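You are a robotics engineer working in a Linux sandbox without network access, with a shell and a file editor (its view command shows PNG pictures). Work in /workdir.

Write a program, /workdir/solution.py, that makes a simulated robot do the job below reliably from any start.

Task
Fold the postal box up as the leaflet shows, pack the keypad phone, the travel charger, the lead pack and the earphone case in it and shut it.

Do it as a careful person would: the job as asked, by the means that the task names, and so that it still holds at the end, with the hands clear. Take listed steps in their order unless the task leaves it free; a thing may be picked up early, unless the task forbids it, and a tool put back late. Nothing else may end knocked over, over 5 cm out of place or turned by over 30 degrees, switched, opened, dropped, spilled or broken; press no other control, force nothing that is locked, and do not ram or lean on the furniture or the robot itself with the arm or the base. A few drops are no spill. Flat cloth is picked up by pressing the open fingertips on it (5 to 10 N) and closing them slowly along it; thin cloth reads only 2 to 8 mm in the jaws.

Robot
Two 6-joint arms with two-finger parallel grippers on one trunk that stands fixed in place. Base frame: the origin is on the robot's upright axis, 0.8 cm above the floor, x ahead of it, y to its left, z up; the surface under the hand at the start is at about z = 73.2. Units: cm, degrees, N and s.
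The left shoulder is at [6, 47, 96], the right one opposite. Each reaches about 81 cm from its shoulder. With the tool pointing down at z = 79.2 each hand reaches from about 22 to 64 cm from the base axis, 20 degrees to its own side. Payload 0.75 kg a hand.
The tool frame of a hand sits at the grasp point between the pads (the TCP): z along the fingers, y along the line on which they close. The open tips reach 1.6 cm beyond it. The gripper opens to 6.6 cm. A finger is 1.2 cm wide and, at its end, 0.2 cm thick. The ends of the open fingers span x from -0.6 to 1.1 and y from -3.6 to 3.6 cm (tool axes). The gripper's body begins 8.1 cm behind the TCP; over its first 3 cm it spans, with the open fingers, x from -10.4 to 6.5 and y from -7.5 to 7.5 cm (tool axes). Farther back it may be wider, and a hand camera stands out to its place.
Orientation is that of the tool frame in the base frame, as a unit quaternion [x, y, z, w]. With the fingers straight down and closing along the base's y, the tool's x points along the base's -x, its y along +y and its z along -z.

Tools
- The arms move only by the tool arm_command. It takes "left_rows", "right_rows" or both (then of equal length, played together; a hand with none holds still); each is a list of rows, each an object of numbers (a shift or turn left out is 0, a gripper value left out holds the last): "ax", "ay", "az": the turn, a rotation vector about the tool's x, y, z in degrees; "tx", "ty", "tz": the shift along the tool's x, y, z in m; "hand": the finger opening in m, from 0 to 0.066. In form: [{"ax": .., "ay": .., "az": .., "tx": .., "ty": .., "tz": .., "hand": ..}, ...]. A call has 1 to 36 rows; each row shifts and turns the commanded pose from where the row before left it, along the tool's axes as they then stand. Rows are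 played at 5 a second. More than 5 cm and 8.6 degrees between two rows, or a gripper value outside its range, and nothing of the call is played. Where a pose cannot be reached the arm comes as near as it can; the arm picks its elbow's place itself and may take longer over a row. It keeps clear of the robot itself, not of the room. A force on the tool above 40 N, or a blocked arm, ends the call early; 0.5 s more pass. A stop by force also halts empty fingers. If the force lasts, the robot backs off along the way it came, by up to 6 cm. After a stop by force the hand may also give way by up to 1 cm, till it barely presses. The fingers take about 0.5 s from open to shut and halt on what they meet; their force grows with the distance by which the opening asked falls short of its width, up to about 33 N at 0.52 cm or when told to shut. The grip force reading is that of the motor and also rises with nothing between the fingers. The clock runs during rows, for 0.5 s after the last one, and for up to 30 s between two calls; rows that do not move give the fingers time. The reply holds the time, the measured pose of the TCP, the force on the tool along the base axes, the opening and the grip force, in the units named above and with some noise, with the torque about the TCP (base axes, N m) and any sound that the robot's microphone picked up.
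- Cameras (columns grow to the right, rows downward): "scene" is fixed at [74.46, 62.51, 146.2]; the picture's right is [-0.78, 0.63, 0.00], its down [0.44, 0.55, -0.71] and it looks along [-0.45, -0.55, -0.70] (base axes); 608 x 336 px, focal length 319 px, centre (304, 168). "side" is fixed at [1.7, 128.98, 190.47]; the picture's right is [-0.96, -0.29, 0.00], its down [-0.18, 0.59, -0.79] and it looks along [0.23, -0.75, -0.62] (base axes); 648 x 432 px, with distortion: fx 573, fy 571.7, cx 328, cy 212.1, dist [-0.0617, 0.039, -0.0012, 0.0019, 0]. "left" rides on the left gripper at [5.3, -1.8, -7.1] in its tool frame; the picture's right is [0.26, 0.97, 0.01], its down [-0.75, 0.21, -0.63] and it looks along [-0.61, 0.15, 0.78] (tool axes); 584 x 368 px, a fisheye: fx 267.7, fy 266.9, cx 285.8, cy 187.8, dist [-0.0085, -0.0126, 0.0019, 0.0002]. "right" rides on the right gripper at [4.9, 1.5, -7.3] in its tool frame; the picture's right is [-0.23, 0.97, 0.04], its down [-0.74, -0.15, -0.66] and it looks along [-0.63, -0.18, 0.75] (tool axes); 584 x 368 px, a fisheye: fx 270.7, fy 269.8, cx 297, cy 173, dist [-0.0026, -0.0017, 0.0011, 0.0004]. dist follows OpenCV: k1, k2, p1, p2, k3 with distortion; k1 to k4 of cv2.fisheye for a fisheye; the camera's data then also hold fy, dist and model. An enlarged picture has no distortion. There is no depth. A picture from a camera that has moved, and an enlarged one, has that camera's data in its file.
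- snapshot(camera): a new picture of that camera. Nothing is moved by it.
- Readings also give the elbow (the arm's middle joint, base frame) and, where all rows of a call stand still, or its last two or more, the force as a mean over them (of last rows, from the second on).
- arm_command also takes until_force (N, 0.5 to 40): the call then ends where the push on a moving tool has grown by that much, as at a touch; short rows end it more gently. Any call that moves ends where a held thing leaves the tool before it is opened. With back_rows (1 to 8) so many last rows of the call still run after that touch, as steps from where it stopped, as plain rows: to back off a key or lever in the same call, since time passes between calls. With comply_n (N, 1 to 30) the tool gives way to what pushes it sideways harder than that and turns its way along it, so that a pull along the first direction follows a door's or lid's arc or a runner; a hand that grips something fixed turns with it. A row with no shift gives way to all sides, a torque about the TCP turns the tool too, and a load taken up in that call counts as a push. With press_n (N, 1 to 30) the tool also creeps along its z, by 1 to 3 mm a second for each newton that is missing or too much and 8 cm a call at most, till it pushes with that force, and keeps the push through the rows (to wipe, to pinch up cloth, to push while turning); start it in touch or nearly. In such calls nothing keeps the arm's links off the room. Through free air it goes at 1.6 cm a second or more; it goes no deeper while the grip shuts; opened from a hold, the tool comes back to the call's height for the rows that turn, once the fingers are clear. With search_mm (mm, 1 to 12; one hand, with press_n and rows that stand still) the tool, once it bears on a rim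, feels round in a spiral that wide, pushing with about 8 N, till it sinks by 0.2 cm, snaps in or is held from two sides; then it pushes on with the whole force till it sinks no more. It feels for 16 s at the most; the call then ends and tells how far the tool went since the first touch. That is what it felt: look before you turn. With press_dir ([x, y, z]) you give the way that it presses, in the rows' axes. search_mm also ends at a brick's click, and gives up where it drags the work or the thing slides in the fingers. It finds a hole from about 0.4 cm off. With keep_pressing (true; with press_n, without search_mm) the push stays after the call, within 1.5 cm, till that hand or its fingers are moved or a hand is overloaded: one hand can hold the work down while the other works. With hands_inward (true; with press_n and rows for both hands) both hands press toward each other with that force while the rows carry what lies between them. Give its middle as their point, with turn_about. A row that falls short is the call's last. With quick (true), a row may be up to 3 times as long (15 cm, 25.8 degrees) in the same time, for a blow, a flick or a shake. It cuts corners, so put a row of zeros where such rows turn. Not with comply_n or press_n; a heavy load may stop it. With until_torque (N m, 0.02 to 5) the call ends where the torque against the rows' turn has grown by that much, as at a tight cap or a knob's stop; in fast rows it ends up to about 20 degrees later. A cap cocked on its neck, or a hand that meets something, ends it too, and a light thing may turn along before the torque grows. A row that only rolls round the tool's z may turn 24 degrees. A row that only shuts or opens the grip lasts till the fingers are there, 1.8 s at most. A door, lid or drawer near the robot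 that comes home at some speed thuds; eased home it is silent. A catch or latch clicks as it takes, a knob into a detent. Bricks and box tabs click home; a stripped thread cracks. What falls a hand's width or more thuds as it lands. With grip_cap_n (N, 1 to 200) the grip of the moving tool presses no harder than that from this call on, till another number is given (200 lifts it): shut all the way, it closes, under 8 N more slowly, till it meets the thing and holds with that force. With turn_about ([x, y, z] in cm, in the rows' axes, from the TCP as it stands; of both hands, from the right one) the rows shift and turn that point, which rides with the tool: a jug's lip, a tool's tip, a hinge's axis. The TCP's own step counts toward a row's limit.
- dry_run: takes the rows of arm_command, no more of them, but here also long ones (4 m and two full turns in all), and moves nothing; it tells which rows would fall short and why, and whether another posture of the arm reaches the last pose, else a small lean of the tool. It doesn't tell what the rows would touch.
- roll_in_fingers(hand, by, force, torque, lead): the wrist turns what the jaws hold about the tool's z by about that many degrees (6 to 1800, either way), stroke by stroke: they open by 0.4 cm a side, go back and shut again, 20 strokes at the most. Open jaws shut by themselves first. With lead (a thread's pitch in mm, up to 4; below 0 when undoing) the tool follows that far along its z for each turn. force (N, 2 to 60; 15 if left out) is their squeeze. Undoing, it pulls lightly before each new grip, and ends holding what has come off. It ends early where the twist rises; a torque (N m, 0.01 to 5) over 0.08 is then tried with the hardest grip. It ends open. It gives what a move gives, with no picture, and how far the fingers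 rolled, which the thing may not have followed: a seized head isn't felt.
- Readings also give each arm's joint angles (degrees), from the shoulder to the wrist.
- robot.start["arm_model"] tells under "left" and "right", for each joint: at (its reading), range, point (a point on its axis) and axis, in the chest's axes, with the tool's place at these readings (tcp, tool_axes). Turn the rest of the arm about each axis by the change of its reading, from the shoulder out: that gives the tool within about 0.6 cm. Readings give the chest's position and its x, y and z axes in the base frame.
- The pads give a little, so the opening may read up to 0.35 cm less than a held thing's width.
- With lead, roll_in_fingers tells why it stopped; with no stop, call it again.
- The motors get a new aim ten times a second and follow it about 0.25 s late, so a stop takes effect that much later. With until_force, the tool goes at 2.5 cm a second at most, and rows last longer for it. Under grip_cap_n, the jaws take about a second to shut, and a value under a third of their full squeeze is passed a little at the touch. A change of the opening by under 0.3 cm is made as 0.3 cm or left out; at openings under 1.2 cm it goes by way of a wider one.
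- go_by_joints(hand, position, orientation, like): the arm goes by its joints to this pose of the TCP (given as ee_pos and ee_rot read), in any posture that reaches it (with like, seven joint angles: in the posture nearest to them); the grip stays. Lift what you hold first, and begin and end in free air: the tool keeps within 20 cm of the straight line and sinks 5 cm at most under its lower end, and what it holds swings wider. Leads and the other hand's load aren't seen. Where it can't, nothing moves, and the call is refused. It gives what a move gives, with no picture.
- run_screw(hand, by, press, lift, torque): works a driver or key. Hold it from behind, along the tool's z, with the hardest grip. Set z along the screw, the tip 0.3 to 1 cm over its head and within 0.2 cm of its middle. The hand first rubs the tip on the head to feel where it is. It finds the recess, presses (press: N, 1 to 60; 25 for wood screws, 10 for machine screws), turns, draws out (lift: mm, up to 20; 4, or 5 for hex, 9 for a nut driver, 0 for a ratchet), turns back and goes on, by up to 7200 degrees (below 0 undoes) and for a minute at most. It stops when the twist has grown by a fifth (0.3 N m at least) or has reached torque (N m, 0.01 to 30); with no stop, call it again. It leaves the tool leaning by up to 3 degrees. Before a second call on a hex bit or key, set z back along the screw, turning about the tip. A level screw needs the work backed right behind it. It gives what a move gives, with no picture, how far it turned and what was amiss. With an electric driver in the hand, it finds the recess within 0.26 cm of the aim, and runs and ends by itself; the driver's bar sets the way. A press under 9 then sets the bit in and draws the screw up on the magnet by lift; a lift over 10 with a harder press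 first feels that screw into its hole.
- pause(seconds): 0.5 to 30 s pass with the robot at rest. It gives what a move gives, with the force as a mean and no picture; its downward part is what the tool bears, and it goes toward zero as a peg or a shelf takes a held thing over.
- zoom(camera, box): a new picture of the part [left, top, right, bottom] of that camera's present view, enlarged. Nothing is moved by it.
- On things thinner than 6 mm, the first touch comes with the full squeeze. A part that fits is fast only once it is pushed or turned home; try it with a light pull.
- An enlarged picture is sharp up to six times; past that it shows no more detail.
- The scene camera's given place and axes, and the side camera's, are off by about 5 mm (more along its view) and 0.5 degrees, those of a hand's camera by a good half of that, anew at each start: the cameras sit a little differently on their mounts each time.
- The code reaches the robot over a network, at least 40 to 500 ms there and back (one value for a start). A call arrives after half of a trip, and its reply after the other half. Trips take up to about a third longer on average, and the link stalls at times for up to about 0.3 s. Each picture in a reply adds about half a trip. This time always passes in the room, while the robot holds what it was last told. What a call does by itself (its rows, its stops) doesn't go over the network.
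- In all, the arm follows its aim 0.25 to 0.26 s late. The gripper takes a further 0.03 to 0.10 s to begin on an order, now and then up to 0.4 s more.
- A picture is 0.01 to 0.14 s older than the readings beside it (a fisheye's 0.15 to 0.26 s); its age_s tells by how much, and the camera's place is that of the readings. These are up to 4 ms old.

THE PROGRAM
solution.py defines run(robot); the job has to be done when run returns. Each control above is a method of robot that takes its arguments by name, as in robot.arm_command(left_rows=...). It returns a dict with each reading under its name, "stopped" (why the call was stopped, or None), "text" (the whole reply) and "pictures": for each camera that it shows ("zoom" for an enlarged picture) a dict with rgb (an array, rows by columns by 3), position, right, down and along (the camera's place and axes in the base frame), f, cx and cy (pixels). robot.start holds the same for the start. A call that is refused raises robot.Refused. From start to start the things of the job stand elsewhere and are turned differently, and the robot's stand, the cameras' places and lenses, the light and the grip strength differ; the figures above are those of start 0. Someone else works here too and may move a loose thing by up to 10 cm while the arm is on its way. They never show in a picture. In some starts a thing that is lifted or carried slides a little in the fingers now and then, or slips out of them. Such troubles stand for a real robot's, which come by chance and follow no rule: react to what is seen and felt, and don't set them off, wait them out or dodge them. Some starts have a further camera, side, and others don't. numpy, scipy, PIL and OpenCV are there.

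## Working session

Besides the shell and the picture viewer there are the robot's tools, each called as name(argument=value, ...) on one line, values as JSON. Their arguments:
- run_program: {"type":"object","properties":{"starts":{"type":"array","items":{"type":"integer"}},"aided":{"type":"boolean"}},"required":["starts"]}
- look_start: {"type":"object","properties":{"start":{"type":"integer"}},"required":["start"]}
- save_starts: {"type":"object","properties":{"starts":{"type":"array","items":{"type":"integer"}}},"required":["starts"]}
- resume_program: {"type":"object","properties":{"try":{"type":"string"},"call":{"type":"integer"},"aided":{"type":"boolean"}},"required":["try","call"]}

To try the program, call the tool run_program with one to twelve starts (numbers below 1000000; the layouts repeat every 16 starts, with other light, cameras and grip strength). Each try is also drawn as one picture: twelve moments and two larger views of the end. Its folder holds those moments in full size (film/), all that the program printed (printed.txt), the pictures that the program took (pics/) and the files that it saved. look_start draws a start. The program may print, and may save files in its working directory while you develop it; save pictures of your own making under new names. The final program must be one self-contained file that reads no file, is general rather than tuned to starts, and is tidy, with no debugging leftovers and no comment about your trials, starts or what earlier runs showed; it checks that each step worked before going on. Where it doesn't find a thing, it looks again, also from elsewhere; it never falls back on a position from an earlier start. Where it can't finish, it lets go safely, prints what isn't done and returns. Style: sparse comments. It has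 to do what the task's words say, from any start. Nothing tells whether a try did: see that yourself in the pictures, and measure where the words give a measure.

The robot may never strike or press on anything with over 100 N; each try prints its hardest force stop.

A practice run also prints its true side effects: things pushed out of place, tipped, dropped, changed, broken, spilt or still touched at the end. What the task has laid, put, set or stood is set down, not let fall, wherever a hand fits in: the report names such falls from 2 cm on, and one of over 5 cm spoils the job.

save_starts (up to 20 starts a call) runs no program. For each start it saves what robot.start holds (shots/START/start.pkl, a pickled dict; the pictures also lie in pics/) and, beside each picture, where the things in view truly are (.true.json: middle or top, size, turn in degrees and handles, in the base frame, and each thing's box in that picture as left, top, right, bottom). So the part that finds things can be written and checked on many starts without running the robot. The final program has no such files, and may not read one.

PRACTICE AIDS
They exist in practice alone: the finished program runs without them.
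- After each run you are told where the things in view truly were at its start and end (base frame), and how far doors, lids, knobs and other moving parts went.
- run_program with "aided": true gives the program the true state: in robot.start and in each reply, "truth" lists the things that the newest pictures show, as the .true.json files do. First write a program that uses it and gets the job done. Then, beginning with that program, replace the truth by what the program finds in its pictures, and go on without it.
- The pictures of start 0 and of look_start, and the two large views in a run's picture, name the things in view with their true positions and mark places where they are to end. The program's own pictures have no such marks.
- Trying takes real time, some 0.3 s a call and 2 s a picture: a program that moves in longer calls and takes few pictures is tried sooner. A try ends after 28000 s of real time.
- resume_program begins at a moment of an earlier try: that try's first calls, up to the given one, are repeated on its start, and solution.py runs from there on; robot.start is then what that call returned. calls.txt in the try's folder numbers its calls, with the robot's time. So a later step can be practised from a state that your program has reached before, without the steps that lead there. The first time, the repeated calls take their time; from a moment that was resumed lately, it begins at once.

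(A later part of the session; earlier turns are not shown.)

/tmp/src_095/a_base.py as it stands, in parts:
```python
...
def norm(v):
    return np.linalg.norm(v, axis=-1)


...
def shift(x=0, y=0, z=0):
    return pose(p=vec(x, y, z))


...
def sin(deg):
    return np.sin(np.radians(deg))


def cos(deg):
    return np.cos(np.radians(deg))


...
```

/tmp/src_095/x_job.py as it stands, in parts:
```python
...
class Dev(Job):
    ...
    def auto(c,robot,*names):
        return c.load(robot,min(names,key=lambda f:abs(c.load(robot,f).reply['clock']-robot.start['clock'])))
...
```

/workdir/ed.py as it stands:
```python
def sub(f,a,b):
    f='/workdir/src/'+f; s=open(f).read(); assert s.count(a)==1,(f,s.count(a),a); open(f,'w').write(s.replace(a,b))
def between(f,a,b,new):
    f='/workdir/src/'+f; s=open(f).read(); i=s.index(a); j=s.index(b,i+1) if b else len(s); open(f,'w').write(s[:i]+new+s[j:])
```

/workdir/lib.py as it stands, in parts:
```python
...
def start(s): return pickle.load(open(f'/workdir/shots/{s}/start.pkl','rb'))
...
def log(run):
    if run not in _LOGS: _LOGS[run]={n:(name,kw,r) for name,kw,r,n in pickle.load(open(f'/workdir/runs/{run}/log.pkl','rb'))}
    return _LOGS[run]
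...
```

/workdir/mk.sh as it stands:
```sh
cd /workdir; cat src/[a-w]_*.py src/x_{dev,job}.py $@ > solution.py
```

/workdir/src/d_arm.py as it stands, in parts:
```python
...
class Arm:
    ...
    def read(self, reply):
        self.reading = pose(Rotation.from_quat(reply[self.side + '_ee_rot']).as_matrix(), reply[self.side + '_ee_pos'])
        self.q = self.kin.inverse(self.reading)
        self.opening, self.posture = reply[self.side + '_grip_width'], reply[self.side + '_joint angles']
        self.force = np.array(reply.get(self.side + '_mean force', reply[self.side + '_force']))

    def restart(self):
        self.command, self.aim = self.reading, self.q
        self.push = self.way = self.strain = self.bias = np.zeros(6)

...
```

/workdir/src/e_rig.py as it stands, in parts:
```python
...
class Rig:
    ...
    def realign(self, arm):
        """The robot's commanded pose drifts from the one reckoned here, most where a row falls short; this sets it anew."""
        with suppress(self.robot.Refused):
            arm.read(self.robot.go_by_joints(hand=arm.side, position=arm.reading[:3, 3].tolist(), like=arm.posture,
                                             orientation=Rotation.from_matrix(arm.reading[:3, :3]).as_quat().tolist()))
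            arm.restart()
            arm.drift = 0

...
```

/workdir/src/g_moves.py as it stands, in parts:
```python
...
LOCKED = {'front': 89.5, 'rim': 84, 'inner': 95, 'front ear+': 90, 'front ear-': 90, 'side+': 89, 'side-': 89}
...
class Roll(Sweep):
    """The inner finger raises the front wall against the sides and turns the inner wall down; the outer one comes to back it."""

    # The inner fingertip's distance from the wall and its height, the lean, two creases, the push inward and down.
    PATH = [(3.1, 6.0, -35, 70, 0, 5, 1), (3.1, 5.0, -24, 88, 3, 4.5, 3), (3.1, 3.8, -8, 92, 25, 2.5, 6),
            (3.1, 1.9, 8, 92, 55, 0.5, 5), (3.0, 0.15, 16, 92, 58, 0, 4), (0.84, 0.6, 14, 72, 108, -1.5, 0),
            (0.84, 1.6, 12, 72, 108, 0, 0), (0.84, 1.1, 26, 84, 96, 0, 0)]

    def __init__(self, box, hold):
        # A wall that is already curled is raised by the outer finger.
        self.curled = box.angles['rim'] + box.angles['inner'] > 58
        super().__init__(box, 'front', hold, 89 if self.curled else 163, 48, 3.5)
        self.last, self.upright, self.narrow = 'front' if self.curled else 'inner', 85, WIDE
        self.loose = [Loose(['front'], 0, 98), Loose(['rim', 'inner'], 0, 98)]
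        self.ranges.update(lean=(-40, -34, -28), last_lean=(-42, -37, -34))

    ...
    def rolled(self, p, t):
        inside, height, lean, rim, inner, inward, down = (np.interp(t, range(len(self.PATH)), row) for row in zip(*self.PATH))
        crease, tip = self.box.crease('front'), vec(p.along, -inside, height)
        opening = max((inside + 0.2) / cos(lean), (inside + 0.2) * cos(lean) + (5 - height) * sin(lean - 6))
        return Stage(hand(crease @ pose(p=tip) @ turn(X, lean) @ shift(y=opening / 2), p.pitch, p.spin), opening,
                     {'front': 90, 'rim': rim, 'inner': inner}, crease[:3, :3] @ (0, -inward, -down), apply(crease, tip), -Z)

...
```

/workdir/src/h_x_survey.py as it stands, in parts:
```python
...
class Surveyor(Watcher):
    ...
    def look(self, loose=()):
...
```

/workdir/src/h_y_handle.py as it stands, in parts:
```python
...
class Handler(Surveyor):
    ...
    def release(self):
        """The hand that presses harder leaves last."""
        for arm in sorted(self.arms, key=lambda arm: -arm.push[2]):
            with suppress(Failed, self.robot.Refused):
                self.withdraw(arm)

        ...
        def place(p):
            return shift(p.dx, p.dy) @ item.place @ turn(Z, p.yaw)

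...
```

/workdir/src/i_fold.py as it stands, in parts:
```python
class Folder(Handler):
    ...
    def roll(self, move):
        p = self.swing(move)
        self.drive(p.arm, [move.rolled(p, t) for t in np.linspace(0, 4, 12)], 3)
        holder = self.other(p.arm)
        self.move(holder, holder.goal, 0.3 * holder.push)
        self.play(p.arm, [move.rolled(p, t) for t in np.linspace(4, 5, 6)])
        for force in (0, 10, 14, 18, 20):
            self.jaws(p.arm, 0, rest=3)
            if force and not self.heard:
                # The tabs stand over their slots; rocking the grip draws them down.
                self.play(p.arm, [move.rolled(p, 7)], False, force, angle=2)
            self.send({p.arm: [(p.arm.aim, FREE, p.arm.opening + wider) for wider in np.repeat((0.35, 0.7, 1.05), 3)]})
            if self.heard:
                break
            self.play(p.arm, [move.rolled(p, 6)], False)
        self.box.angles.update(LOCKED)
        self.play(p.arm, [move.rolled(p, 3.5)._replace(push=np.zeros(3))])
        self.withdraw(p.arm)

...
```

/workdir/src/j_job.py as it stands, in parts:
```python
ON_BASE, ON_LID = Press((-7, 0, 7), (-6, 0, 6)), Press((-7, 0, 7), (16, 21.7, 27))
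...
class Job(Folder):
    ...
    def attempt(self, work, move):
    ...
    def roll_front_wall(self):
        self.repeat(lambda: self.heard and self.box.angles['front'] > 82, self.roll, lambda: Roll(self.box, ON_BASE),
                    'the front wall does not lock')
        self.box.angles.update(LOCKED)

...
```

```bash
cd /workdir && cat src/x_dev.py; cat > /tmp/r.py <<'E'
def main(robot):
    s=Dev.auto(robot,'097_start166/441')
    d=0.3
    Roll.PATH[3]=(3.1-d,1.9,8,92,55,0.5,5);Roll.PATH[4]=(3.0-d,0.15,16,92,58,0,4)
    s.attempt(s.roll,Roll(s.box,ON_BASE))
E
bash mk.sh /tmp/r.py; for r in 161 165; do awk '/^CK.*Roll/{f=1} /trying again/{if(f){print;exit}} f' runs/097_start$r/dev.txt | cut -c1-200; done;  awk '/^CK 707/{f=1} /trying again/{if(f){print;exit}} f' runs/097_start162/dev.txt | cut -c1-400; python3 lifts.py runs/097_* | awk '$1>0' | cut -c1-150
```

```text
import pickle
LOG=[]
def _slim(r): return {**r,'pictures':{k:{a:b for a,b in v.items() if a!='rgb'} for k,v in r.get('pictures',{}).items()}}
class Rec:
    def __init__(s,robot):
        s.r=robot; s.start=robot.start; s.Refused=robot.Refused; s.n=0; s.truth={}
        LOG.append(('start',{},_slim(robot.start),0))
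    def __getattr__(s,name):
        def f(**kw):
            s.n+=1
            r=getattr(s.r,name)(**kw)
            LOG.append((name,kw,_slim(r),s.n))
            if name=='arm_command':
                s.truth={}
                for l in r['text'].split('\n'):
                    if 'short by' in l or 'thud' in l or 'crack' in l: print('  TEXT',s.n,l[:10],l[-90:])
            s.truth.update({t['name']:t for t in r.get('truth',[])})
            return r
        return f
    def save(s):
        pickle.dump(LOG,open('log.pkl','wb'))
CK 459 Roll front 163 t=727
 plan along=-0.1 pitch=7.7 lean=-35.0 last_lean=-37.7 spin=0.0 hx=-1.5 hy=5.4 hturn=-43.7 hlean=-23.1 hpitch=-21.5 fault=0.2 score=0.4 left
  look 472 [39.6  0.1] -173.0 d0.04 ag0.86  
    . 477   e [ 0.1  0.2 -0.1] w 6.43 m0.0  box [-0.   0.2 -0. ] 0 0 
    . 478 front 36/0 rim 6/0 inner 6/0  e [1.  1.3 0.4] w 6.34 m0.0  box [-0.   0.2 -0. ] 0 0 
    . 479   e [-0.1 -0.   0.1] w 6.34 m0.0  box [-0.   0.2 -0. ] 0 0 
  look 482 [39.6 -0.1] -173.0 d0.07 ag0.85  front=-0/0 rim=1/0 inner=2/0
    . 487   e [ 0.   0.1 -0.1] w 6.46 m0.0  box [-0.1  0.1  0. ] 0 0 
    . 488 front 34/0 rim 7/-0 inner 8/0  e [1.2 1.5 0.7] w 6.34 m0.0  box [-0.1  0.1  0. ] 0 0 
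    . 489   e [0.  0.1 0.3] w 6.34 m0.0  box [-0.1  0.1  0. ] 0 0 
  look 492 [39.6 -0.2] -172.0 d0.04 ag0.86  front=-1/0 rim=0/-0 inner=2/0
    . 495   e [ 0.2  0.  -0. ] w 6.42 m0.0  box [-0. -0.  0.] 0 0 
    . 496 front 34/0 rim 6/0 inner 8/0  e [0.8 1.3 0.5] w 6.34 m0.0  box [-0.   0.1  0. ] 0 0 
    . 497   e [0.  0.  0.3] w 6.34 m0.0  box [-0.   0.1  0. ] 0 0 
  look 500 [39.6 -0.3] -172.0 d0.05 ag0.86  front=-1/0 rim=1/0 inner=2/0
    . 505   e [ 0.2  0.1 -0.1] w 6.5 m0.0  box [-0.   0.1  0. ] 0 0 
    . 506 front 33/-0 rim 7/0 inner 8/0  e [1.2 1.6 0.5] w 6.34 m0.0  box [-0.   0.1  0. ] 0 0 
    . 507   e [-0.1 -0.1  0. ] w 6.34 m0.0  box [-0.   0.1  0. ] 0 0 
  look 510 [39.6 -0.4] -172.0 d0.05 ag0.85  front=-1/-0 rim=1/0 inner=2/0
    . 514   e [ 0.2  0.  -0.1] w 6.45 m0.0  box [-0.1  0.1  0. ] 0 0 
    . 515 front 33/0 rim 7/0 inner 8/0  e [0.9 1.3 0.6] w 6.34 m0.0  box [-0.1  0.1  0. ] 0 0 
    . 516   e [-0.1 -0.   0.3] w 6.34 m0.0  box [-0.1  0.1  0. ] 0 0 
  look 519 [39.6 -0.4] -172.0 d0.09 ag0.86  front=-0/0 rim=1/0 inner=2/0
trying again: the front does not come up
CK 459 Roll front 163 t=861
 plan along=-1.6 pitch=-15.8 lean=-32.2 last_lean=-37.2 spin=0.0 hx=-0.4 hy=4.0 hturn=64.7 hlean=-17.3 hpitch=29.3 fault=0.1 score=0.3 left
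  look 473 [44.4  0.3] 176.0 d0.08 ag0.87  front ear+=92/88! front ear-=92/87!
    . 478   e [0.2 0.1 0. ] w 6.61 m0.0  box [-0.1  0.  -0. ] -1 0 
    . 479 front 36/2 rim 6/-1 inner 6/-1  e [ 1.5  2.  -0.2] w 6.61 m0.0  box [-0.1  0.  -0. ] -1 0 
    . 480   e [-0. -0.  0.] w 6.61 m0.0  box [-0.1  0.  -0. ] -1 0 
  look 484 [44.5  0.2] 175.0 d0.06 ag0.86  front=1/2 rim=-0/-1 inner=-0/-1 front ear+=92/88! front ear-=92/87!
    . 489   e [0.3 0.4 0.2] w 6.61 m0.0  box [-0.  -0.1 -0. ] -1 0 
    . 490 front 37/41 rim 6/8 inner 6/7  e [ 1.2  1.4 -0.4] w 6.61 m0.0  box [-0.  -0.1 -0. ] -1 0 
    . 491   e [0.1 0.  0.2] w 6.61 m0.0  box [-0.  -0.1 -0. ] -1 0 
  look 495 [44.5  0.1] 175.0 d0.09 ag0.87  front=11/11 rim=2/1 inner=1/1 front ear+=92/88! front ear-=92/87!
    . 502 front 17/19 rim 4/0 inner 3/0  e [ 0.3 -0.1 -0.3] w 0.0 m0.0  box [-0.  0. -0.] -1 0 
    . 503 front 29/31 rim 7/5 inner 7/4  e [ 0.2 -0.1 -0.2] w 0.0 m0.8  box [-0.  0. -0.] -1 0 
    . 504 front 49/48 rim 8/9 inner 7/8  e [0.1 0.  0.2] w 1.55 m1.0  box [-0.  0. -0.] -1 0 
    . 505 front 69/69 rim 8/7 inner 7/6  e [0.1 0.  0. ] w 3.83 m0.8  box [-0.  0. -0.] -1 0 
    . 506 front 89/90 rim 8/6 inner 7/4  e [ 0.2  0.1 -0.1] w 3.83 m0.7  box [-0.  0. -0.] -1 0 
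    . 507 front 93/91 rim 23/20 inner 7/11  e [ 0.2 -0.1 -0.1] w 4.07 m0.5  box [-0.  0. -0.] -1 0 
    . 508 front 93/91 rim 43/41 inner 7/11  e [ 0.1 -0.1 -0.1] w 4.07 m0.6  box [-0.  0. -0.] -1 0 
    . 509 front 93/91 rim 63/61 inner 7/11  e [ 0.1 -0.1 -0.1] w 4.14 m0.6  box [-0.  0. -0.] -1 0 
    . 510 front 90/91 rim 83/71 inner 2/9  e [0.3 0.5 0.2] w 3.83 m0.0  box [-0.  0. -0.] -1 0 
    . 511 front 90/91 rim 91/90 inner 21/12  e [0.2 0.4 0.3] w 3.4 m0.9  box [-0.  0. -0.] -1 0 
trying again: stopped in row 6 (left hand): the force on the tool passed its limit at 40 N (the readings are from after the stop); the commanded pose is now the measured one
CK 707 Sweep flap 122 t=1209
 plan along=0.4 pitch=-1.8 lean=-30.9 last_lean=-12.7 spin=180.0 hx=-0.8 hy=18.7 hturn=-68.5 hlean=18.8 hpitch=20.3 fault=0.0 score=0.2 right
  look 721 [46.4 20.1] 173.0 d0.19 ag0.86  
    . 726   e [ 1.9 -2.1  0.1] w 6.6 m0.0  box [-0.8 -2.   0. ] -4 0 
    . 727 flap 38/2  e [ 3.7 -4.4  1.4] w 6.6 m0.0  box [-0.9 -2.1  0. ] -4 0 
    . 728   e [ 0.1 -0.  -0. ] w 6.6 m0.0  box [-1.  -2.5  0. ] -4 0 
  look 732 [47.7 22.5] 169.0 d0.07 ag0.89  flap=-1/2
  TEXT 736 left hand   arm can: row 7 (row 7: the arm would meet the other arm; short by 0.8 cm and 1.0 degrees)
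    . 736   e [ 1.  -2.1 -1.3] w 6.61 m0.0  box [-0.7 -0.8  0. ] -2 0 
trying again: stopped in row 2 (left hand): the arm was blocked (hand on something outside); the commanded pose is now the measured one
0.30 True 162 520 front l 1 [ 1. -2. -1.] Kz 12 gap 0.78 z 0.37 then -0.42 0.05 [1. 6. 3.] 2
0.31 True 162 531 front l 2 [ 1. -2. -1.] Kz 11 gap 0.30 z 1.00 then -0.81 0.48 [2. 9. 2.] 15
0.41 True 162 762 flap r 1 [-2. -4. -2.] Kz 7 gap 0.66 z 0.25 then -0.40 -0.02 [-13.   7.  -2.] 51
0.43 True 166 460 front l 1 [ 2. -2. -1.] Kz 12 gap 0.67 z 0.29 then -0.30 0.08 [-0.  6.  4.] 8
0.45 True 165 712 flap r 1 [-2. -4. -2.] Kz 9 gap 0.60 z 0.60 then -1.04 0.01 [-7. 10. -4.] 31
0.48 True 161 543 front l 1 [ 2. -4. -2.] Kz 13 gap 0.57 z 0.68 then -0.47 0.21 [ 4. -1. -2.] 9
0.50 True 161 477 front l 1 [ 2. -3. -2.] Kz 13 gap 0.52 z 0.53 then -0.37 0.06 [ 6.  1. -6.] -0
0.51 True 161 514 front l 5 [ 2. -4. -2.] Kz 13 gap 0.40 z 0.87 then -0.18 0.08 [ 5.  0. -6.] -0
0.52 True 161 487 front l 2 [ 2. -4. -2.] Kz 13 gap 0.18 z 0.86 then -0.34 0.08 [ 6.  3. -8.] -1
0.52 True 161 505 front l 4 [ 2. -4. -2.] Kz 13 gap 0.45 z 0.76 then -0.21 0.06 [ 4.  4. -6.] -1
0.52 True 161 495 front l 3 [ 2. -4. -2.] Kz 13 gap 0.36 z 0.84 then -0.19 0.12 [ 6. -1. -7.] -1
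0.54 True 163 600 wing+ l 1 [ 1. -6. -3.] Kz 10 gap 0.87 z 0.44 then -0.14 0.07 [ 1. -0. -2.] 16
0.55 True 167 657 wing+ l 1 [-3. -6. -4.] Kz 8 gap 0.61 z 0.45 then -0.17 0.06 [-4.  3.  1.] 14
0.56 True 163 449 front l 1 [ 2. -3. -2.] Kz 13 gap 0.60 z 0.56 then -0.29 0.17 [-0.  8.  4.] 5
0.57 True 163 731 flap r 1 [-0. -6. -3.] Kz 10 gap 0.60 z 0.52 then -0.35 0.04 [ 0.  3. -1.] 22
0.58 True 161 748 flap r 1 [-2. -4. -3.] Kz 11 gap 0.49 z 0.35 then -1.13 0.10 [-7.  8. -3.] 23
0.60 True 162 726 flap r 1 [-2. -4. -3.] Kz 11 gap 0.54 z 0.54 then -2.33 0.08 [-10.  -2.  -7.] -1
0.62 True 161 632 wing+ l 2 [-3. -4. -3.] Kz 9 gap 0.34 z 1.14 then -0.89 -0.01 [-11.   8.  -4.] 43
0.62 True 167 224 side+ l 1 [-3. -4. -3.] Kz 9 gap 0.78 z 0.57 then -0.42 0.07 [-7.  6.  2.] 8
0.63 True 164 184 side+ l 1 [-4. -5. -4.] Kz 8 gap 0.64 z 0.56 then -0.19 0.05 [-3.  5.  2.] 7
0.63 True 161 622 wing+ l 1 [-3. -4. -3.] Kz 10 gap 0.58 z 0.65 then -0.20 -0.00 [-6. 11.  2.] 5
0.64 True 165 611 wing+ l 2 [-3. -4. -3.] Kz 11 gap -0.09 z 1.09 then -2.41 0.36 [-13.   1.  -7.] 39
0.66 True 164 781 flap r 1 [-2. -4. -3.] Kz 14 gap 0.51 z 0.55 then -0.69 0.10 [-7. 15. -2.] 29
0.67 True 163 190 side+ r 2 [ 3. -4. -3.] Kz 10 gap 0.39 z 1.08 then -1.53 0.16 [11.  0. -7.] 33
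0.67 True 165 600 wing+ l 1 [-3. -4. -3.] Kz 11 gap 0.75 z 0.56 then -0.19 0.01 [-5. 11.  3.] 7
0.68 True 163 171 side+ r 1 [ 3. -4. -3.] Kz 11 gap 0.61 z 0.34 then -0.14 0.03 [ 6. 10.  2.] 5
0.69 True 165 101 side+ l 2 [-3. -3. -3.] Kz 11 gap 0.63 z 0.56 then -0.57 0.05 [-11.   9.  -3.] 10
0.69 True 161 95 side+ r 2 [ 3. -3. -3.] Kz 12 gap -0.10 z 0.68 then -1.34 0.07 [ 6. 13.  0.] 27
0.70 True 165 90 side+ l 1 [-3. -3. -3.] Kz 11 gap 0.27 z 0.36 then -0.63 0.06 [-4. 14.  6.] -0
0.70 True 161 85 side+ r 1 [ 3. -3. -3.] Kz 12 gap 0.56 z 0.38 then -0.31 0.04 [ 7. 12.  1.] 1
0.71 True 160 154 side- l 2 [-3. -3. -3.] Kz 11 gap 0.52 z 1.09 then -1.21 0.09 [-13.   4.  -7.] 33
0.72 True 162 680 wing+ l 2 [-3. -3. -3.] Kz 12 gap 0.08 z 1.14 then -1.65 0.12 [-10.   8.  -6.] 36
0.73 True 160 697 wing- r 1 [ 3. -3. -3.] Kz 12 gap 0.72 z 0.53 then -0.31 0.04 [ 9. 11.  0.] 11
0.73 True 162 669 wing+ l 1 [-3. -3. -3.] Kz 12 gap 0.86 z 0.55 then -0.18 0.02 [-7. 14.  2.] 6
0.73 True 160 143 side- l 1 [-3. -3. -3.] Kz 11 gap 0.70 z 0.29 then -0.17 0.02 [-5. 12.  4.] 5
0.74 True 160 744 flap l 1 [ 3. -4. -4.] Kz 13 gap 0.57 z 0.58 then -0.76 0.03 [ 9.  9. -1.] 14
0.74 True 166 89 side+ r 1 [ 3. -3. -3.] Kz 12 gap 0.75 z 0.60 then -0.15 0.02 [ 9.  8. -0.] 7
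0.75 True 167 506 front l 1 [ 3. -3. -3.] Kz 13 gap 0.84 z 0.61 then -0.16 0.21 [1. 6. 1.] 5
0.77 True 160 785 back l 1 [ 12. -18. -17.] Kz 23 gap 0.92 z 0.46 then -0.90 0.50 [ 1. -1.  3.] 12
0.77 True 164 505 front l 1 [ 3. -3. -3.] Kz 13 gap 0.52 z 0.54 then -0.32 0.11 [ 5.  1. -4.] 5
0.79 True 164 701 wing+ r 3 [ 2. -4. -3.] Kz 17 gap 0.00 z 0.60 then -0.96 0.05 [5. 7. 0.] 1
0.80 True 164 691 wing+ r 2 [ 2. -4. -3.] Kz 18 gap -0.38 z 0.65 then -1.69 0.06 [ 8.  6. -4.] 0
0.80 True 164 680 wing+ r 1 [ 2. -4. -3.] Kz 18 gap 0.53 z 0.25 then -0.54 0.10 [ 3. 11. -0.] -0
0.81 True 165 489 front l 2 [ 3. -3. -3.] Kz 14 gap 0.59 z 0.57 then -0.48 0.24 [3. 3. 1.] 11
0.81 True 165 478 front l 1 [ 3. -3. -3.] Kz 14 gap 0.64 z 0.45 then -0.24 0.11 [2. 6. 1.] 1
0.81 True 164 712 wing+ r 4 [ 2. -4. -4.] Kz 17 gap 0.31 z 0.80 then -0.90 0.06 [ 7.  5. -6.] 18
0.82 True 163 792 back r 1 [-3. -3. -4.] Kz 12 gap 1.09 z 0.52 then -1.13 0.33 [-3.  0.  2.] 6
0.82 True 161 788 back r 1 [ -7. -17. -15.] Kz 21 gap 0.59 z 0.51 then -0.82 0.36 [-0. -2.  4.] 11
0.83 True 160 544 front r 2 [-3. -3. -4.] Kz 14 gap 0.46 z 0.59 then -0.78 0.23 [-4.  3. -1.] 12
0.83 True 162 270 side+ l 2 [-2. -5. -4.] Kz 14 gap 0.61 z 1.02 then -0.44 0.16 [ 0. -0. -7.] 19
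0.83 True 160 533 front r 1 [-3. -3. -4.] Kz 14 gap 0.56 z 0.44 then -0.35 0.13 [-1.  7.  3.] -1
0.83 True 162 847 back r 1 [ -8. -17. -16.] Kz 23 gap 0.71 z 0.47 then -0.78 0.31 [-1. -2.  3.] 17
0.84 True 162 259 side+ l 1 [-2. -5. -4.] Kz 14 gap 0.74 z 0.46 then -0.21 0.05 [2. 6. 1.] 6
0.85 True 165 778 back r 1 [-5. -6. -6.] Kz 15 gap 0.69 z 0.72 then -1.46 0.61 [-2. -1.  4.] 12
0.89 True 164 823 back r 1 [ -5. -11. -10.] Kz 18 gap 0.76 z 0.46 then -0.62 0.20 [-2.  0.  4.] 15
0.92 True 167 710 flap r 2 [ 0. -5. -5.] Kz 22 gap -0.23 z 0.58 then -1.87 0.37 [-4.  5. -6.] 26
0.95 True 167 700 flap r 1 [ 0. -5. -5.] Kz 24 gap 0.65 z 0.41 then -0.93 0.19 [-4. -1. -8.] 1
1.06 True 167 749 back r 1 [  0. -12. -12.] Kz 22 gap 1.00 z 0.46 then -0.53 0.16 [-2. -1.  4.] 12
```

resume_program(try="097_start166", call=441, aided=true)

```text
start 166: the program ran to its end; ended at 886 s after 69 calls; force stops 0; side effects: none; picture: runs/098_start166/film.png
truly, at the start (base frame, cm): postal box middle [42.6, 4.8, 75.0], turned -170.0 degrees; keypad phone middle [28.9, 32.0, 75.7], turned 128.0 degrees; postal box inside top [42.6, 4.6, 75.1], turned -170.0 degrees; travel charger middle [50.0, 32.9, 75.8], turned 174.0 degrees; lead pack middle [46.4, -41.3, 75.8], turned -123.0 degrees; earphone case middle [38.7, -36.0, 75.8], turned -59.0 degrees; postal box right back ear middle [31.0, -8.4, 75.0], turned to 0.0 degrees (shut 90.0, open 0.0); postal box right front ear middle [27.2, 13.6, 75.0], turned to -0.0 degrees (shut 90.0, open 0.0); postal box right lid wing middle [33.9, -19.1, 75.0], turned to 0.0 degrees (shut 90.0, open 0.0); postal box right side middle [29.1, 2.5, 75.0], turned to 0.0 degrees (shut 90.0, open 0.0); postal box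 back wall middle [44.4, -6.2, 75.0], turned to -0.0 degrees (shut 90.0, open 0.0); postal box front wall middle [40.7, 15.8, 75.0], turned to -0.0 degrees (shut 90.0, open 0.0); postal box wall top middle [40.2, 18.5, 75.0], turned to -0.0 degrees (shut 90.0, open 0.0); postal box inner wall middle [39.7, 21.2, 75.0], turned to -0.0 degrees (shut 90.0, open 0.0); postal box lid middle [46.2, -16.6, 75.0], turned to 0.0 degrees (shut 90.0, open 0.0); postal box lid flap middle [48.0, -26.6, 75.0], turned to 0.0 degrees (shut 90.0, open 0.0)
truly, at the end (base frame, cm): postal box middle [43.2, 3.8, 75.0], turned 176.0 degrees; keypad phone middle [28.9, 32.0, 75.7], turned 128.0 degrees; postal box inside top [43.2, 3.6, 75.1], turned 176.0 degrees; travel charger middle [50.0, 32.9, 75.8], turned 174.0 degrees; lead pack middle [46.4, -41.3, 75.8], turned -123.0 degrees; earphone case middle [42.3, -48.3, 75.8], turned -60.0 degrees; postal box wall top middle [43.8, 12.1, 79.9], turned to 81.0 degrees (shut 90.0, open 0.0); postal box right back ear middle [34.3, -4.2, 77.4], turned to 85.4 degrees (shut 90.0, open 0.0); postal box inner wall middle [43.8, 11.7, 77.6], turned to 98.0 degrees (shut 90.0, open 0.0); postal box front wall middle [43.8, 12.5, 77.4], turned to 89.5 degrees (shut 90.0, open 0.0); postal box back wall middle [42.5, -7.3, 75.0], turned to -0.0 degrees (shut 90.0, open 0.0); postal box right front ear middle [35.7, 12.7, 77.4], turned to 89.6 degrees (shut 90.0, open 0.0); postal box right side middle [32.2, 4.6, 77.4], turned to 91.4 degrees (shut 90.0, open 0.0); postal box left back ear middle [51.0, -5.3, 77.4], turned to 85.2 degrees (shut 90.0, open 0.0); postal box left front ear middle [52.0, 11.5, 77.4], turned to 89.6 degrees (shut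 90.0, open 0.0); postal box lid middle [41.7, -17.9, 75.0], turned to 0.0 degrees (shut 90.0, open 0.0)
truly, parts that move: postal box right back ear turns from 90 (shut) to 0 (open) degrees: 0 at the start, -77.5 to 167.8 on the way, 85.4 at the end; postal box right front ear turns from 90 (shut) to 0 (open) degrees: -0 at the start, -77.6 to 171.7 on the way, 89.6 at the end; postal box right lid wing turns from 90 (shut) to 0 (open) degrees: 0 at the start, 0 to 0 on the way, 0 at the end; postal box right side turns from 90 (shut) to 0 (open) degrees: 0 at the start, 0 to 160.7 on the way, 91.4 at the end; postal box back wall turns from 90 (shut) to 0 (open) degrees: -0 at the start, -0.1 to 2.7 on the way, -0 at the end; postal box front wall turns from 90 (shut) to 0 (open) degrees: -0 at the start, -0.1 to 91 on the way, 89.5 at the end; postal box wall top turns from 90 (shut) to 0 (open) degrees: -0 at the start, -0.6 to 98.7 on the way, 81 at the end; postal box inner wall turns from 90 (shut) to 0 (open) degrees: -0 at the start, -0.4 to 110.9 on the way, 98 at the end
```

```bash
cd /workdir; ls runs | tail -3; tail -22 runs/098_start166/dev.txt | cut -c1-150; python3 - <<'E'
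exec(open('/workdir/lib.py').read())
for run,ns in (('097_start165',range(505,514)),('094_start149',range(500,560)),('097_start166',range(480,492))):
    L=log(run)
    for n in ns:
        if n in L and L[n][0]=='arm_command' and (run!='094_start149' or any(L[k][2].get('stopped') for k in range(n,n+4))):
            r=L[n][2];print(run[-3:],n,'L',r['left_force'],round(norm(np.array(r['left_force']))),'R',r['right_force'],round(norm(np.array(r['right_force']))),r['left_grip_width'],(r['stopped'] or '')[:50])
E
```

```text
097_start166
097_start167
098_start166
  look 466 [42.4  4.1] 177.0 d0.10 ag0.90  front=0/1 rim=-1/-1 inner=1/-0
    . 470   e [0.2 0.1 0. ] w 6.59 m0.0  box [ 0.1  0.1 -0. ] -1 0 
    . 471 front 36/41 rim 5/9 inner 7/8  e [ 1.2  1.5 -0.2] w 6.59 m0.0  box [ 0.1  0.1 -0. ] -1 0 
    . 472   e [-0.1  0.   0.2] w 6.57 m0.0  box [ 0.1  0.1 -0. ] -1 0 
  look 476 [42.4  4. ] 176.0 d0.18 ag0.89  front=11/11 rim=2/1 inner=2/1
    . 483 front 17/19 rim 4/0 inner 4/0  e [ 0.1 -0.1 -0.1] w 0.0 m0.0  box [ 0.1  0.1 -0. ] 0 0 
    . 484 front 29/31 rim 8/4 inner 7/4  e [ 0.  -0.2 -0. ] w 0.0 m0.3  box [ 0.1  0.1 -0. ] 0 0 
    . 485 front 49/45 rim 8/9 inner 8/8  e [-0.  -0.3  0.1] w 1.51 m0.5  box [ 0.1  0.1 -0. ] 0 0 
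    . 486 front 68/68 rim 8/7 inner 8/6  e [-0.  -0.1  0.1] w 3.8 m0.9  box [ 0.1  0.1 -0. ] 0 0 
    . 487 front 88/90 rim 8/6 inner 8/5  e [ 0.2  0.2 -0. ] w 4.09 m1.1  box [ 0.1  0.1 -0. ] 0 0 
    . 488 front 93/91 rim 23/20 inner 8/11  e [ 0.2 -0.   0. ] w 4.07 m0.8  box [ 0.1  0.1 -0. ] 0 0 
    . 489 front 93/91 rim 43/39 inner 8/11  e [ 0.2 -0.   0. ] w 4.12 m1.0  box [ 0.   0.2 -0. ] 0 0 
    . 490 front 93/91 rim 62/61 inner 8/11  e [ 0.2  0.1 -0. ] w 4.16 m1.2  box [ 0.   0.2 -0. ] 0 0 
    . 491 front 90/91 rim 83/70 inner 2/9  e [0.3 0.4 0.3] w 3.82 m0.0  box [ 0.   0.2 -0. ] 0 0 
    . 492 front 90/91 rim 91/92 inner 21/12  e [0.2 0.3 0.2] w 3.42 m1.1  box [ 0.   0.2 -0. ] 0 0 
    . 493 front 90/91 rim 92/99 inner 52/49  e [ 0.4  0.2 -0.4] w 2.98 m1.9  box [ 0.   0.2 -0. ] 0 0 
    . 494 front 90/91 rim 92/98 inner 58/51  e [ 0.6  0.5 -0. ] w 3.84 m0.4  box [ 0.   0.2 -0. ] 0 0 
    . 496 front 90/90 rim 72/68 inner 108/110  e [-0.3 -0.5 -0. ] w 1.57 m0.0  box [-0.7 -0.6 -0. ] -1 0 
    . 499 front 90/89 rim 72/73 inner 108/94  e [ 0.  -0.2 -0.4] w 2.35 m0.0  box [-0.5 -0.7  0.1] 0 1 
    . 501 front 90/90 rim 84/80 inner 96/100  e [ 0.3  0.2 -0.7] w 1.99 m10.0  box [-0.4  0.2 -0. ] 1 0 CLICK
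    . 503 front 90/90 rim 92/81 inner 56/98  e [ 0.  -0.3 -0.4] w 3.38 m0.0  box [-0.6 -0.1 -0. ] 0 0 CLICK
  look 510 [43.2  4. ] 176.0 d0.14 ag0.89  front=90/90 rim=79/81 inner=79/98!
165 505 L [-6.4, 9.8, 4.0] 12 R [-3.0, 0.4, 24.4] 25 3.83 
165 506 L [-5.3, 8.3, 3.6] 10 R [-1.5, 0.6, 24.5] 25 3.83 
165 507 L [-7.6, 13.9, 8.1] 18 R [0.2, -1.7, 24.4] 24 4.07 
165 508 L [-3.0, 8.6, 7.3] 12 R [-4.6, -2.4, 23.9] 24 4.07 
165 509 L [-7.0, 9.7, 8.6] 15 R [-1.5, 1.2, 24.3] 24 4.14 
165 510 L [-4.9, 13.1, 7.0] 16 R [1.3, -2.4, 24.7] 25 3.83 
165 511 L [-3.6, 10.7, 11.7] 16 R [1.1, 3.9, 24.1] 24 3.4 
165 512 L [5.9, -7.9, 3.2] 10 R [-3.3, -1.9, 2.8] 5 3.44 stopped in row 6 (left hand): the force on the too
165 513 L [0.1, 0.3, -6.4] 6 R [-1.6, -1.9, 1.9] 3 3.4 Traceback (most recent call last):
  File "<stdin>", line 3, in <module>
  File "<string>", line 29, in log
FileNotFoundError: [Errno 2] No such file or directory: '/workdir/runs/094_start149/log.pkl'
```

```bash
cd /workdir && cat src/h_plan.py; python3 lifts.py runs/089_* runs/093_* runs/094_* | awk '$1>0' | awk '{k=$5" "($1>0.65); n[k]++; if($NF=="STOP")s[k]++; else if($NF+0<4)f[k]++} END{for(k in n)print k,n[k],"fail",f[k]+0,"stop",s[k]+0}' | sort; echo; python3 lifts.py runs/097_* | awk '$1>0' | awk '{k=$5" "($1>0.65); n[k]++; if($NF=="STOP")s[k]++; else if($NF+0<4)f[k]++} END{for(k in n)print k,n[k],"fail",f[k]+0,"stop",s[k]+0}' | sort
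```

```text
class Planner(Rig):
    """Chooses the hands' stances for a move, and the place where the box has to lie for it."""

    def grasp_cost(self, arm, item, T, place):
        return np.maximum(*(self.hand_cost(arm, shift(z=up) @ T, WIDE, self.box.solids(), place, room, item)[0] for up, room in ((0, 0), (2, 1))))

    def cramped(self, place, bent=None):
        return short_of(distance(self.fixtures + self.walls + [PLATFORM], apply(place, self.box.outline(bent))), 1.0).max(-1)

    def move_cost(self, move, worker, p, place):
        holder, last, excused = self.other(worker), None, isinstance(move, Carry) * self.cramped(self.box.place)
        cost = self.grasp_cost(worker, move.item, move.item.place @ move.grip(p), place) if move.item else 0
        for stage in move.stages(p):
            panels, push = self.box.solids(stage.bent, stage.lift), place[..., :3, :3] @ stage.push
            more, q = self.hand_cost(worker, place @ stage.pose, stage.opening, panels, place, but=move.item)
            more += 0.15 * short_of(4.5, worker.give(q, wrench(push))[1])
            balls = worker.balls(q, stage.opening)
            more += short_of(distance(panels, apply(inv(place), balls[0][..., -14:, :])), 5.5).max(-1)
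            more += short_of(excused, self.cramped(place @ stage.lift, stage.bent))
            if stage.point is not None:
                tip = carried(place, stage.point)
                more += short_of(-outside_by(self.top, tip), 1.5) * (tip[..., 2] < self.table + 0.3)
            if move.hold:
                T = stage.lift @ move.hold.pose(p, *stage.held)
                held, held_q = self.hand_cost(holder, place @ T, 0, panels, place)
                if last is None:
                    held += sum(self.hand_cost(holder, place @ T @ shift(z=-back), 0, panels, place, 0.9)[0] for back in (2, 7))
                    held += short_of(-outside_by(self.top, (place @ T)[..., :3, 3]), 2.0)
                sunk = holder.kin.forward(held_q + holder.give(held_q, wrench(-0.8 * move.hold.force * Z))[0])
                more += held + short_of(distance([PLATFORM], apply(sunk, np.vstack(HOUSINGS))), 2.5).max(-1)
                more += 0.01 * short_of(15, abs(np.cross((stage.pose - T)[..., :3, 3], stage.push)[..., 2]))
                more += 0.05 * short_of(5.5, holder.give(held_q, wrench(-0.7 * move.hold.force * Z - 0.4 * push * (1, 1, 0)))[1])
                more += 0.5 * self.crowding(balls, holder.balls(held_q, 0))
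                q = np.concatenate([q, held_q], -1)
            cost, last = np.maximum(cost, more) + 0.1 * more + (0 if last is None else 0.1 * short_of(100, np.abs(q - last).max(-1))), q
        return cost

    def place_cost(self, place, items):
        """The box should lie on the table, though its lid may stick out, and rather not where a thing is."""
        tray, lid = (-outside_by(self.top, apply(place, block((-SIDE_X, SIDE_X), ys, [0]))).max(-1) for ys in ((-WALL_Y, WALL_Y), [FLAP_Y]))
        cost = short_of(tray, 2.0) + 0.5 * self.cramped(place) + (self.box.angles['back'] < 15) * (0.03 * short_of(lid, 2.0) + short_of(lid, -9.0))
        for item in items:
            cost = cost + 0.04 * short_of(distance([item.solid], apply(place, self.box.points())).min(-1), 3).clip(0, 3)
        return cost

    def by_either(self, cost_of, ranges, rounds=22, hint=None):
        options = [SimpleNamespace(**vars(self.search(lambda p: cost_of(arm, p), ranges, rounds, hint=hint)), arm=arm) for arm in self.arms]
        return min(options, key=lambda best: best.score)

    def stance(self, move, hint=None):
        """After a failure, other values are liked than before."""
        ranges = {name: (r[0], self.random.triangular(*r), r[2]) if self.baffled and r[2:] else r for name, r in move.choices.items()}
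        return self.by_either(lambda arm, p: self.move_cost(move, arm, p, self.box.place), ranges, hint=hint)

    def place_for(self, move):
        here = self.box.place

        def place(p):
            return shift(p.dx, p.dy) @ here @ shift(y=8) @ turn(Z, p.yaw) @ shift(y=-8)

        def seek(dy=(-35, 0, 35), yaw=(-75, 0, 75), hint=None):
            return self.by_either(lambda arm, p: self.move_cost(move, arm, p, place(p)) + self.place_cost(place(p), lying),
                                  dict(dx=(-20, 0, 20), dy=dy, yaw=yaw, **move.choices), 30, hint)

        items, self.items = self.items, {}
        lying = [item for name, item in items.items() if name not in self.packed]
        best = seek()
        if best.fault > 0.7:
            parts = [seek((y - 17, y, y + 17), (yaw - 25, yaw, yaw + 25)) for y in (-17, 17) for yaw in (-50, 0, 50)]
            best = seek(hint=min(parts + [best], key=lambda p: p.fault + 0.005 * abs(p.yaw)))
        self.items = items
        return place(best), best
back 1 25 fail 1 stop 5
flap 0 13 fail 1 stop 2
flap 1 15 fail 1 stop 1
front 0 12 fail 4 stop 0
front 1 22 fail 10 stop 0
side+ 0 13 fail 4 stop 0
side+ 1 25 fail 10 stop 1
side- 1 2 fail 0 stop 0
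wing+ 0 16 fail 1 stop 3
wing+ 1 27 fail 10 stop 7
wing- 0 6 fail 1 stop 0
wing- 1 1 fail 0 stop 0

back 1 7 fail 0 stop 0
flap 0 5 fail 1 stop 0
flap 1 4 fail 1 stop 0
front 0 10 fail 6 stop 0
front 1 6 fail 2 stop 0
side+ 0 2 fail 0 stop 0
side+ 1 9 fail 2 stop 0
side- 1 2 fail 0 stop 0
wing+ 0 5 fail 0 stop 0
wing+ 1 7 fail 3 stop 0
wing- 1 1 fail 0 stop 0
```

```bash
cd /workdir && python3 - <<'E'
exec(open('/workdir/ed.py').read())
sub('g_moves.py','(3.1, 1.9, 8, 92, 55, 0.5, 5), (3.0, 0.15, 16, 92, 58, 0, 4)','(2.8, 1.9, 8, 92, 55, 0.5, 5), (2.65, 0.15, 16, 92, 58, 0, 4)')
sub('g_moves.py','''        opening = max((inside + 0.2) / cos(lean), (inside + 0.2) * cos(lean) + (5 - height) * sin(lean - 6))
''','''        span = inside + np.interp(t, (2, 2.8), (0.75, 0.2))
        opening = max(span / cos(lean), span * cos(lean) + (5 - height) * sin(lean - 6))
''')
sub('g_moves.py',"box.angles['inner'] > 58","box.angles['inner'] > 76")
sub('i_fold.py','''            if self.heard:
                break
''','''            if self.heard or p.arm.opening > 3.7:
                break
''')
E
cat > /tmp/r.py <<'E'
def main(robot):
    s=Dev.auto(robot,'097_start166/441')
    P=list(Roll.PATH);d=-0.3
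    Roll.PATH[3]=(3.1-d,1.9,8,92,55,0.5,5);Roll.PATH[4]=(3.0-d,0.15,16,92,58,0,4)
    s.attempt(s.roll,Roll(s.box,ON_BASE))
    Roll.PATH=P
    s.roll_front_wall()
E
bash mk.sh /tmp/r.py
```

```text
(no output)
```

resume_program(try="097_start166", call=441, aided=true)

```text
start 166: the program ran to its end; ended at 866 s after 60 calls; force stops 0; side effects: none; picture: runs/099_start166/film.png
truly, at the start (base frame, cm): postal box middle [42.6, 4.8, 75.0], turned -170.0 degrees; keypad phone middle [28.9, 32.0, 75.7], turned 128.0 degrees; postal box inside top [42.6, 4.6, 75.1], turned -170.0 degrees; travel charger middle [50.0, 32.9, 75.8], turned 174.0 degrees; lead pack middle [46.4, -41.3, 75.8], turned -123.0 degrees; earphone case middle [38.7, -36.0, 75.8], turned -59.0 degrees; postal box right back ear middle [31.0, -8.4, 75.0], turned to 0.0 degrees (shut 90.0, open 0.0); postal box right front ear middle [27.2, 13.6, 75.0], turned to -0.0 degrees (shut 90.0, open 0.0); postal box right lid wing middle [33.9, -19.1, 75.0], turned to 0.0 degrees (shut 90.0, open 0.0); postal box right side middle [29.1, 2.5, 75.0], turned to 0.0 degrees (shut 90.0, open 0.0); postal box back wall middle [44.4, -6.2, 75.0], turned to -0.0 degrees (shut 90.0, open 0.0); postal box front wall middle [40.7, 15.8, 75.0], turned to -0.0 degrees (shut 90.0, open 0.0); postal box wall top middle [40.2, 18.5, 75.0], turned to -0.0 degrees (shut 90.0, open 0.0); postal box inner wall middle [39.7, 21.2, 75.0], turned to -0.0 degrees (shut 90.0, open 0.0); postal box lid middle [46.2, -16.6, 75.0], turned to 0.0 degrees (shut 90.0, open 0.0); postal box lid flap middle [48.0, -26.6, 75.0], turned to 0.0 degrees (shut 90.0, open 0.0)
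truly, at the end (base frame, cm): postal box middle [43.1, 3.6, 75.0], turned 178.0 degrees; keypad phone middle [28.9, 32.0, 75.7], turned 128.0 degrees; postal box inside top [43.1, 3.5, 75.1], turned 178.0 degrees; travel charger middle [50.0, 32.9, 75.8], turned 174.0 degrees; lead pack middle [46.4, -41.3, 75.8], turned -123.0 degrees; earphone case middle [42.3, -48.3, 75.8], turned -60.0 degrees; postal box wall top middle [43.5, 12.0, 79.9], turned to 81.1 degrees (shut 90.0, open 0.0); postal box inner wall middle [43.5, 11.6, 77.6], turned to 98.0 degrees (shut 90.0, open 0.0); postal box front wall middle [43.5, 12.3, 77.4], turned to 89.5 degrees (shut 90.0, open 0.0); postal box back wall middle [42.7, -7.5, 75.0], turned to -0.0 degrees (shut 90.0, open 0.0); postal box right back ear middle [34.4, -4.6, 77.4], turned to 85.3 degrees (shut 90.0, open 0.0); postal box left front ear middle [51.6, 11.6, 77.4], turned to 89.6 degrees (shut 90.0, open 0.0); postal box right front ear middle [35.3, 12.3, 77.4], turned to 89.6 degrees (shut 90.0, open 0.0); postal box left back ear middle [51.1, -5.3, 77.4], turned to 85.0 degrees (shut 90.0, open 0.0); postal box right side middle [32.0, 4.1, 77.4], turned to 90.9 degrees (shut 90.0, open 0.0); postal box left side middle [54.2, 3.2, 77.4], turned to 91.4 degrees (shut 90.0, open 0.0)
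truly, parts that move: postal box right back ear turns from 90 (shut) to 0 (open) degrees: 0 at the start, 0 to 85.9 on the way, 85.3 at the end; postal box right front ear turns from 90 (shut) to 0 (open) degrees: -0 at the start, -0 to 104.5 on the way, 89.6 at the end; postal box right lid wing turns from 90 (shut) to 0 (open) degrees: 0 at the start, 0 to 0 on the way, 0 at the end; postal box right side turns from 90 (shut) to 0 (open) degrees: 0 at the start, 0 to 91.5 on the way, 90.9 at the end; postal box back wall turns from 90 (shut) to 0 (open) degrees: -0 at the start, -0.1 to 2 on the way, -0 at the end; postal box front wall turns from 90 (shut) to 0 (open) degrees: -0 at the start, -0 to 91.1 on the way, 89.5 at the end; postal box wall top turns from 90 (shut) to 0 (open) degrees: -0 at the start, -0 to 98.9 on the way, 81.1 at the end; postal box inner wall turns from 90 (shut) to 0 (open) degrees: -0 at the start, -0 to 111.1 on the way, 98 at the end
```

```bash
cd /workdir && awk '/inner 21\//{f=1} f' runs/099_start166/dev.txt | cut -c1-130 | head -60
```

```text
    . 483 front 90/91 rim 91/97 inner 21/10  e [ 0.2  0.7 -0.1] w 3.89 m1.4  box [ 0.1  0.1 -0. ] -1 0 
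    . 484 front 90/91 rim 92/99 inner 52/39  e [ 0.1  0.2 -0.2] w 3.61 m1.4  box [ 0.1  0.1 -0. ] -1 0 
    . 485 front 90/91 rim 92/98 inner 58/43  e [ 0.2  0.3 -0. ] w 4.33 m0.8  box [ 0.1  0.1 -0. ] -1 0 
    . 487 front 90/90 rim 72/68 inner 108/106  e [-0.7 -0.9 -0.1] w 1.89 m0.0  box [-0.7 -1.2 -0. ] -1 0 
    . 490 front 90/89 rim 72/75 inner 108/95  e [-0.1 -0.1 -0.5] w 2.21 m0.0  box [-0.4 -0.5 -0. ] 1 0 
    . 492 front 90/90 rim 84/80 inner 96/100  e [-0.3  0.1 -0.5] w 2.02 m10.0  box [-0.6  0.1 -0. ] 1 0 CLICK
    . 494 front 90/90 rim 92/81 inner 56/98  e [ 0.  -0.2 -0.4] w 3.91 m0.0  box [-0.5 -0.1 -0. ] 1 0 CLICK
  look 501 [43.1  3.8] 178.0 d0.11 ag0.88  front=90/90 rim=76/81! inner=81/98!
DONE roll_front_wall 501 t=864
```

```bash
cd /workdir && cat > /tmp/r.py <<'E'
def main(robot):
    s=Dev.auto(robot,'097_start166/514')
    if abs(s.reply['clock']-robot.start['clock'])>5:
        for a in s.arms:
            a.read(robot.start);a.restart();a.engaged=True;a.drift=1;a.asked=a.opening
        for a in s.arms: s.realign(a)
        s.box.angles.update(LOCKED);s.box.place=s.box.place@shift(y=-2.5)
        s.release();s.look(Roll(s.box,ON_BASE).loose)
    s.roll_front_wall()
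E
bash mk.sh /tmp/r.py
```

```text
(no output)
```

resume_program(try="097_start166", call=490, aided=true)

```text
start 166: the program ran to its end; ended at 953 s after 54 calls; force stops 0; side effects: none; picture: runs/100_start166/film.png
truly, at the start (base frame, cm): postal box middle [42.6, 4.8, 75.0], turned -170.0 degrees; keypad phone middle [28.9, 32.0, 75.7], turned 128.0 degrees; postal box inside top [42.6, 4.6, 75.1], turned -170.0 degrees; travel charger middle [50.0, 32.9, 75.8], turned 174.0 degrees; lead pack middle [46.4, -41.3, 75.8], turned -123.0 degrees; earphone case middle [38.7, -36.0, 75.8], turned -59.0 degrees; postal box right back ear middle [31.0, -8.4, 75.0], turned to 0.0 degrees (shut 90.0, open 0.0); postal box right front ear middle [27.2, 13.6, 75.0], turned to -0.0 degrees (shut 90.0, open 0.0); postal box right lid wing middle [33.9, -19.1, 75.0], turned to 0.0 degrees (shut 90.0, open 0.0); postal box right side middle [29.1, 2.5, 75.0], turned to 0.0 degrees (shut 90.0, open 0.0); postal box back wall middle [44.4, -6.2, 75.0], turned to -0.0 degrees (shut 90.0, open 0.0); postal box front wall middle [40.7, 15.8, 75.0], turned to -0.0 degrees (shut 90.0, open 0.0); postal box wall top middle [40.2, 18.5, 75.0], turned to -0.0 degrees (shut 90.0, open 0.0); postal box inner wall middle [39.7, 21.2, 75.0], turned to -0.0 degrees (shut 90.0, open 0.0); postal box lid middle [46.2, -16.6, 75.0], turned to 0.0 degrees (shut 90.0, open 0.0); postal box lid flap middle [48.0, -26.6, 75.0], turned to 0.0 degrees (shut 90.0, open 0.0)
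truly, at the end (base frame, cm): postal box middle [43.8, 3.9, 75.0], turned 175.0 degrees; keypad phone middle [28.9, 32.0, 75.7], turned 128.0 degrees; postal box inside top [43.8, 3.7, 75.1], turned 175.0 degrees; travel charger middle [50.0, 32.9, 75.8], turned 174.0 degrees; lead pack middle [46.4, -41.3, 75.8], turned -123.0 degrees; earphone case middle [42.3, -48.3, 75.8], turned -60.0 degrees; postal box wall top middle [44.5, 12.2, 79.9], turned to 79.5 degrees (shut 90.0, open 0.0); postal box inner wall middle [44.5, 11.8, 77.6], turned to 99.5 degrees (shut 90.0, open 0.0); postal box front wall middle [44.5, 12.6, 77.4], turned to 89.5 degrees (shut 90.0, open 0.0); postal box back wall middle [42.9, -7.2, 75.1], turned to 2.6 degrees (shut 90.0, open 0.0); postal box right front ear middle [36.3, 12.9, 77.4], turned to 89.6 degrees (shut 90.0, open 0.0); postal box right back ear middle [34.8, -3.9, 77.4], turned to 85.3 degrees (shut 90.0, open 0.0); postal box left back ear middle [51.5, -5.3, 77.4], turned to 85.1 degrees (shut 90.0, open 0.0); postal box left front ear middle [52.7, 11.6, 77.4], turned to 89.6 degrees (shut 90.0, open 0.0); postal box right side middle [32.7, 4.8, 77.4], turned to 89.8 degrees (shut 90.0, open 0.0); postal box lid middle [42.1, -17.8, 75.4], turned to -1.0 degrees (shut 90.0, open 0.0)
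truly, parts that move: postal box right back ear turns from 90 (shut) to 0 (open) degrees: 0 at the start, 0 to 85.9 on the way, 85.3 at the end; postal box right front ear turns from 90 (shut) to 0 (open) degrees: -0 at the start, -0 to 101.7 on the way, 89.6 at the end; postal box right lid wing turns from 90 (shut) to 0 (open) degrees: 0 at the start, 0 to 0 on the way, 0 at the end; postal box right side turns from 90 (shut) to 0 (open) degrees: 0 at the start, 0 to 91.6 on the way, 89.8 at the end; postal box back wall turns from 90 (shut) to 0 (open) degrees: -0 at the start, -0 to 19 on the way, 2.6 at the end; postal box front wall turns from 90 (shut) to 0 (open) degrees: -0 at the start, -0 to 91 on the way, 89.5 at the end; postal box wall top turns from 90 (shut) to 0 (open) degrees: -0 at the start, -0 to 98.5 on the way, 79.5 at the end; postal box inner wall turns from 90 (shut) to 0 (open) degrees: -0 at the start, -0 to 116 on the way, 99.5 at the end
```

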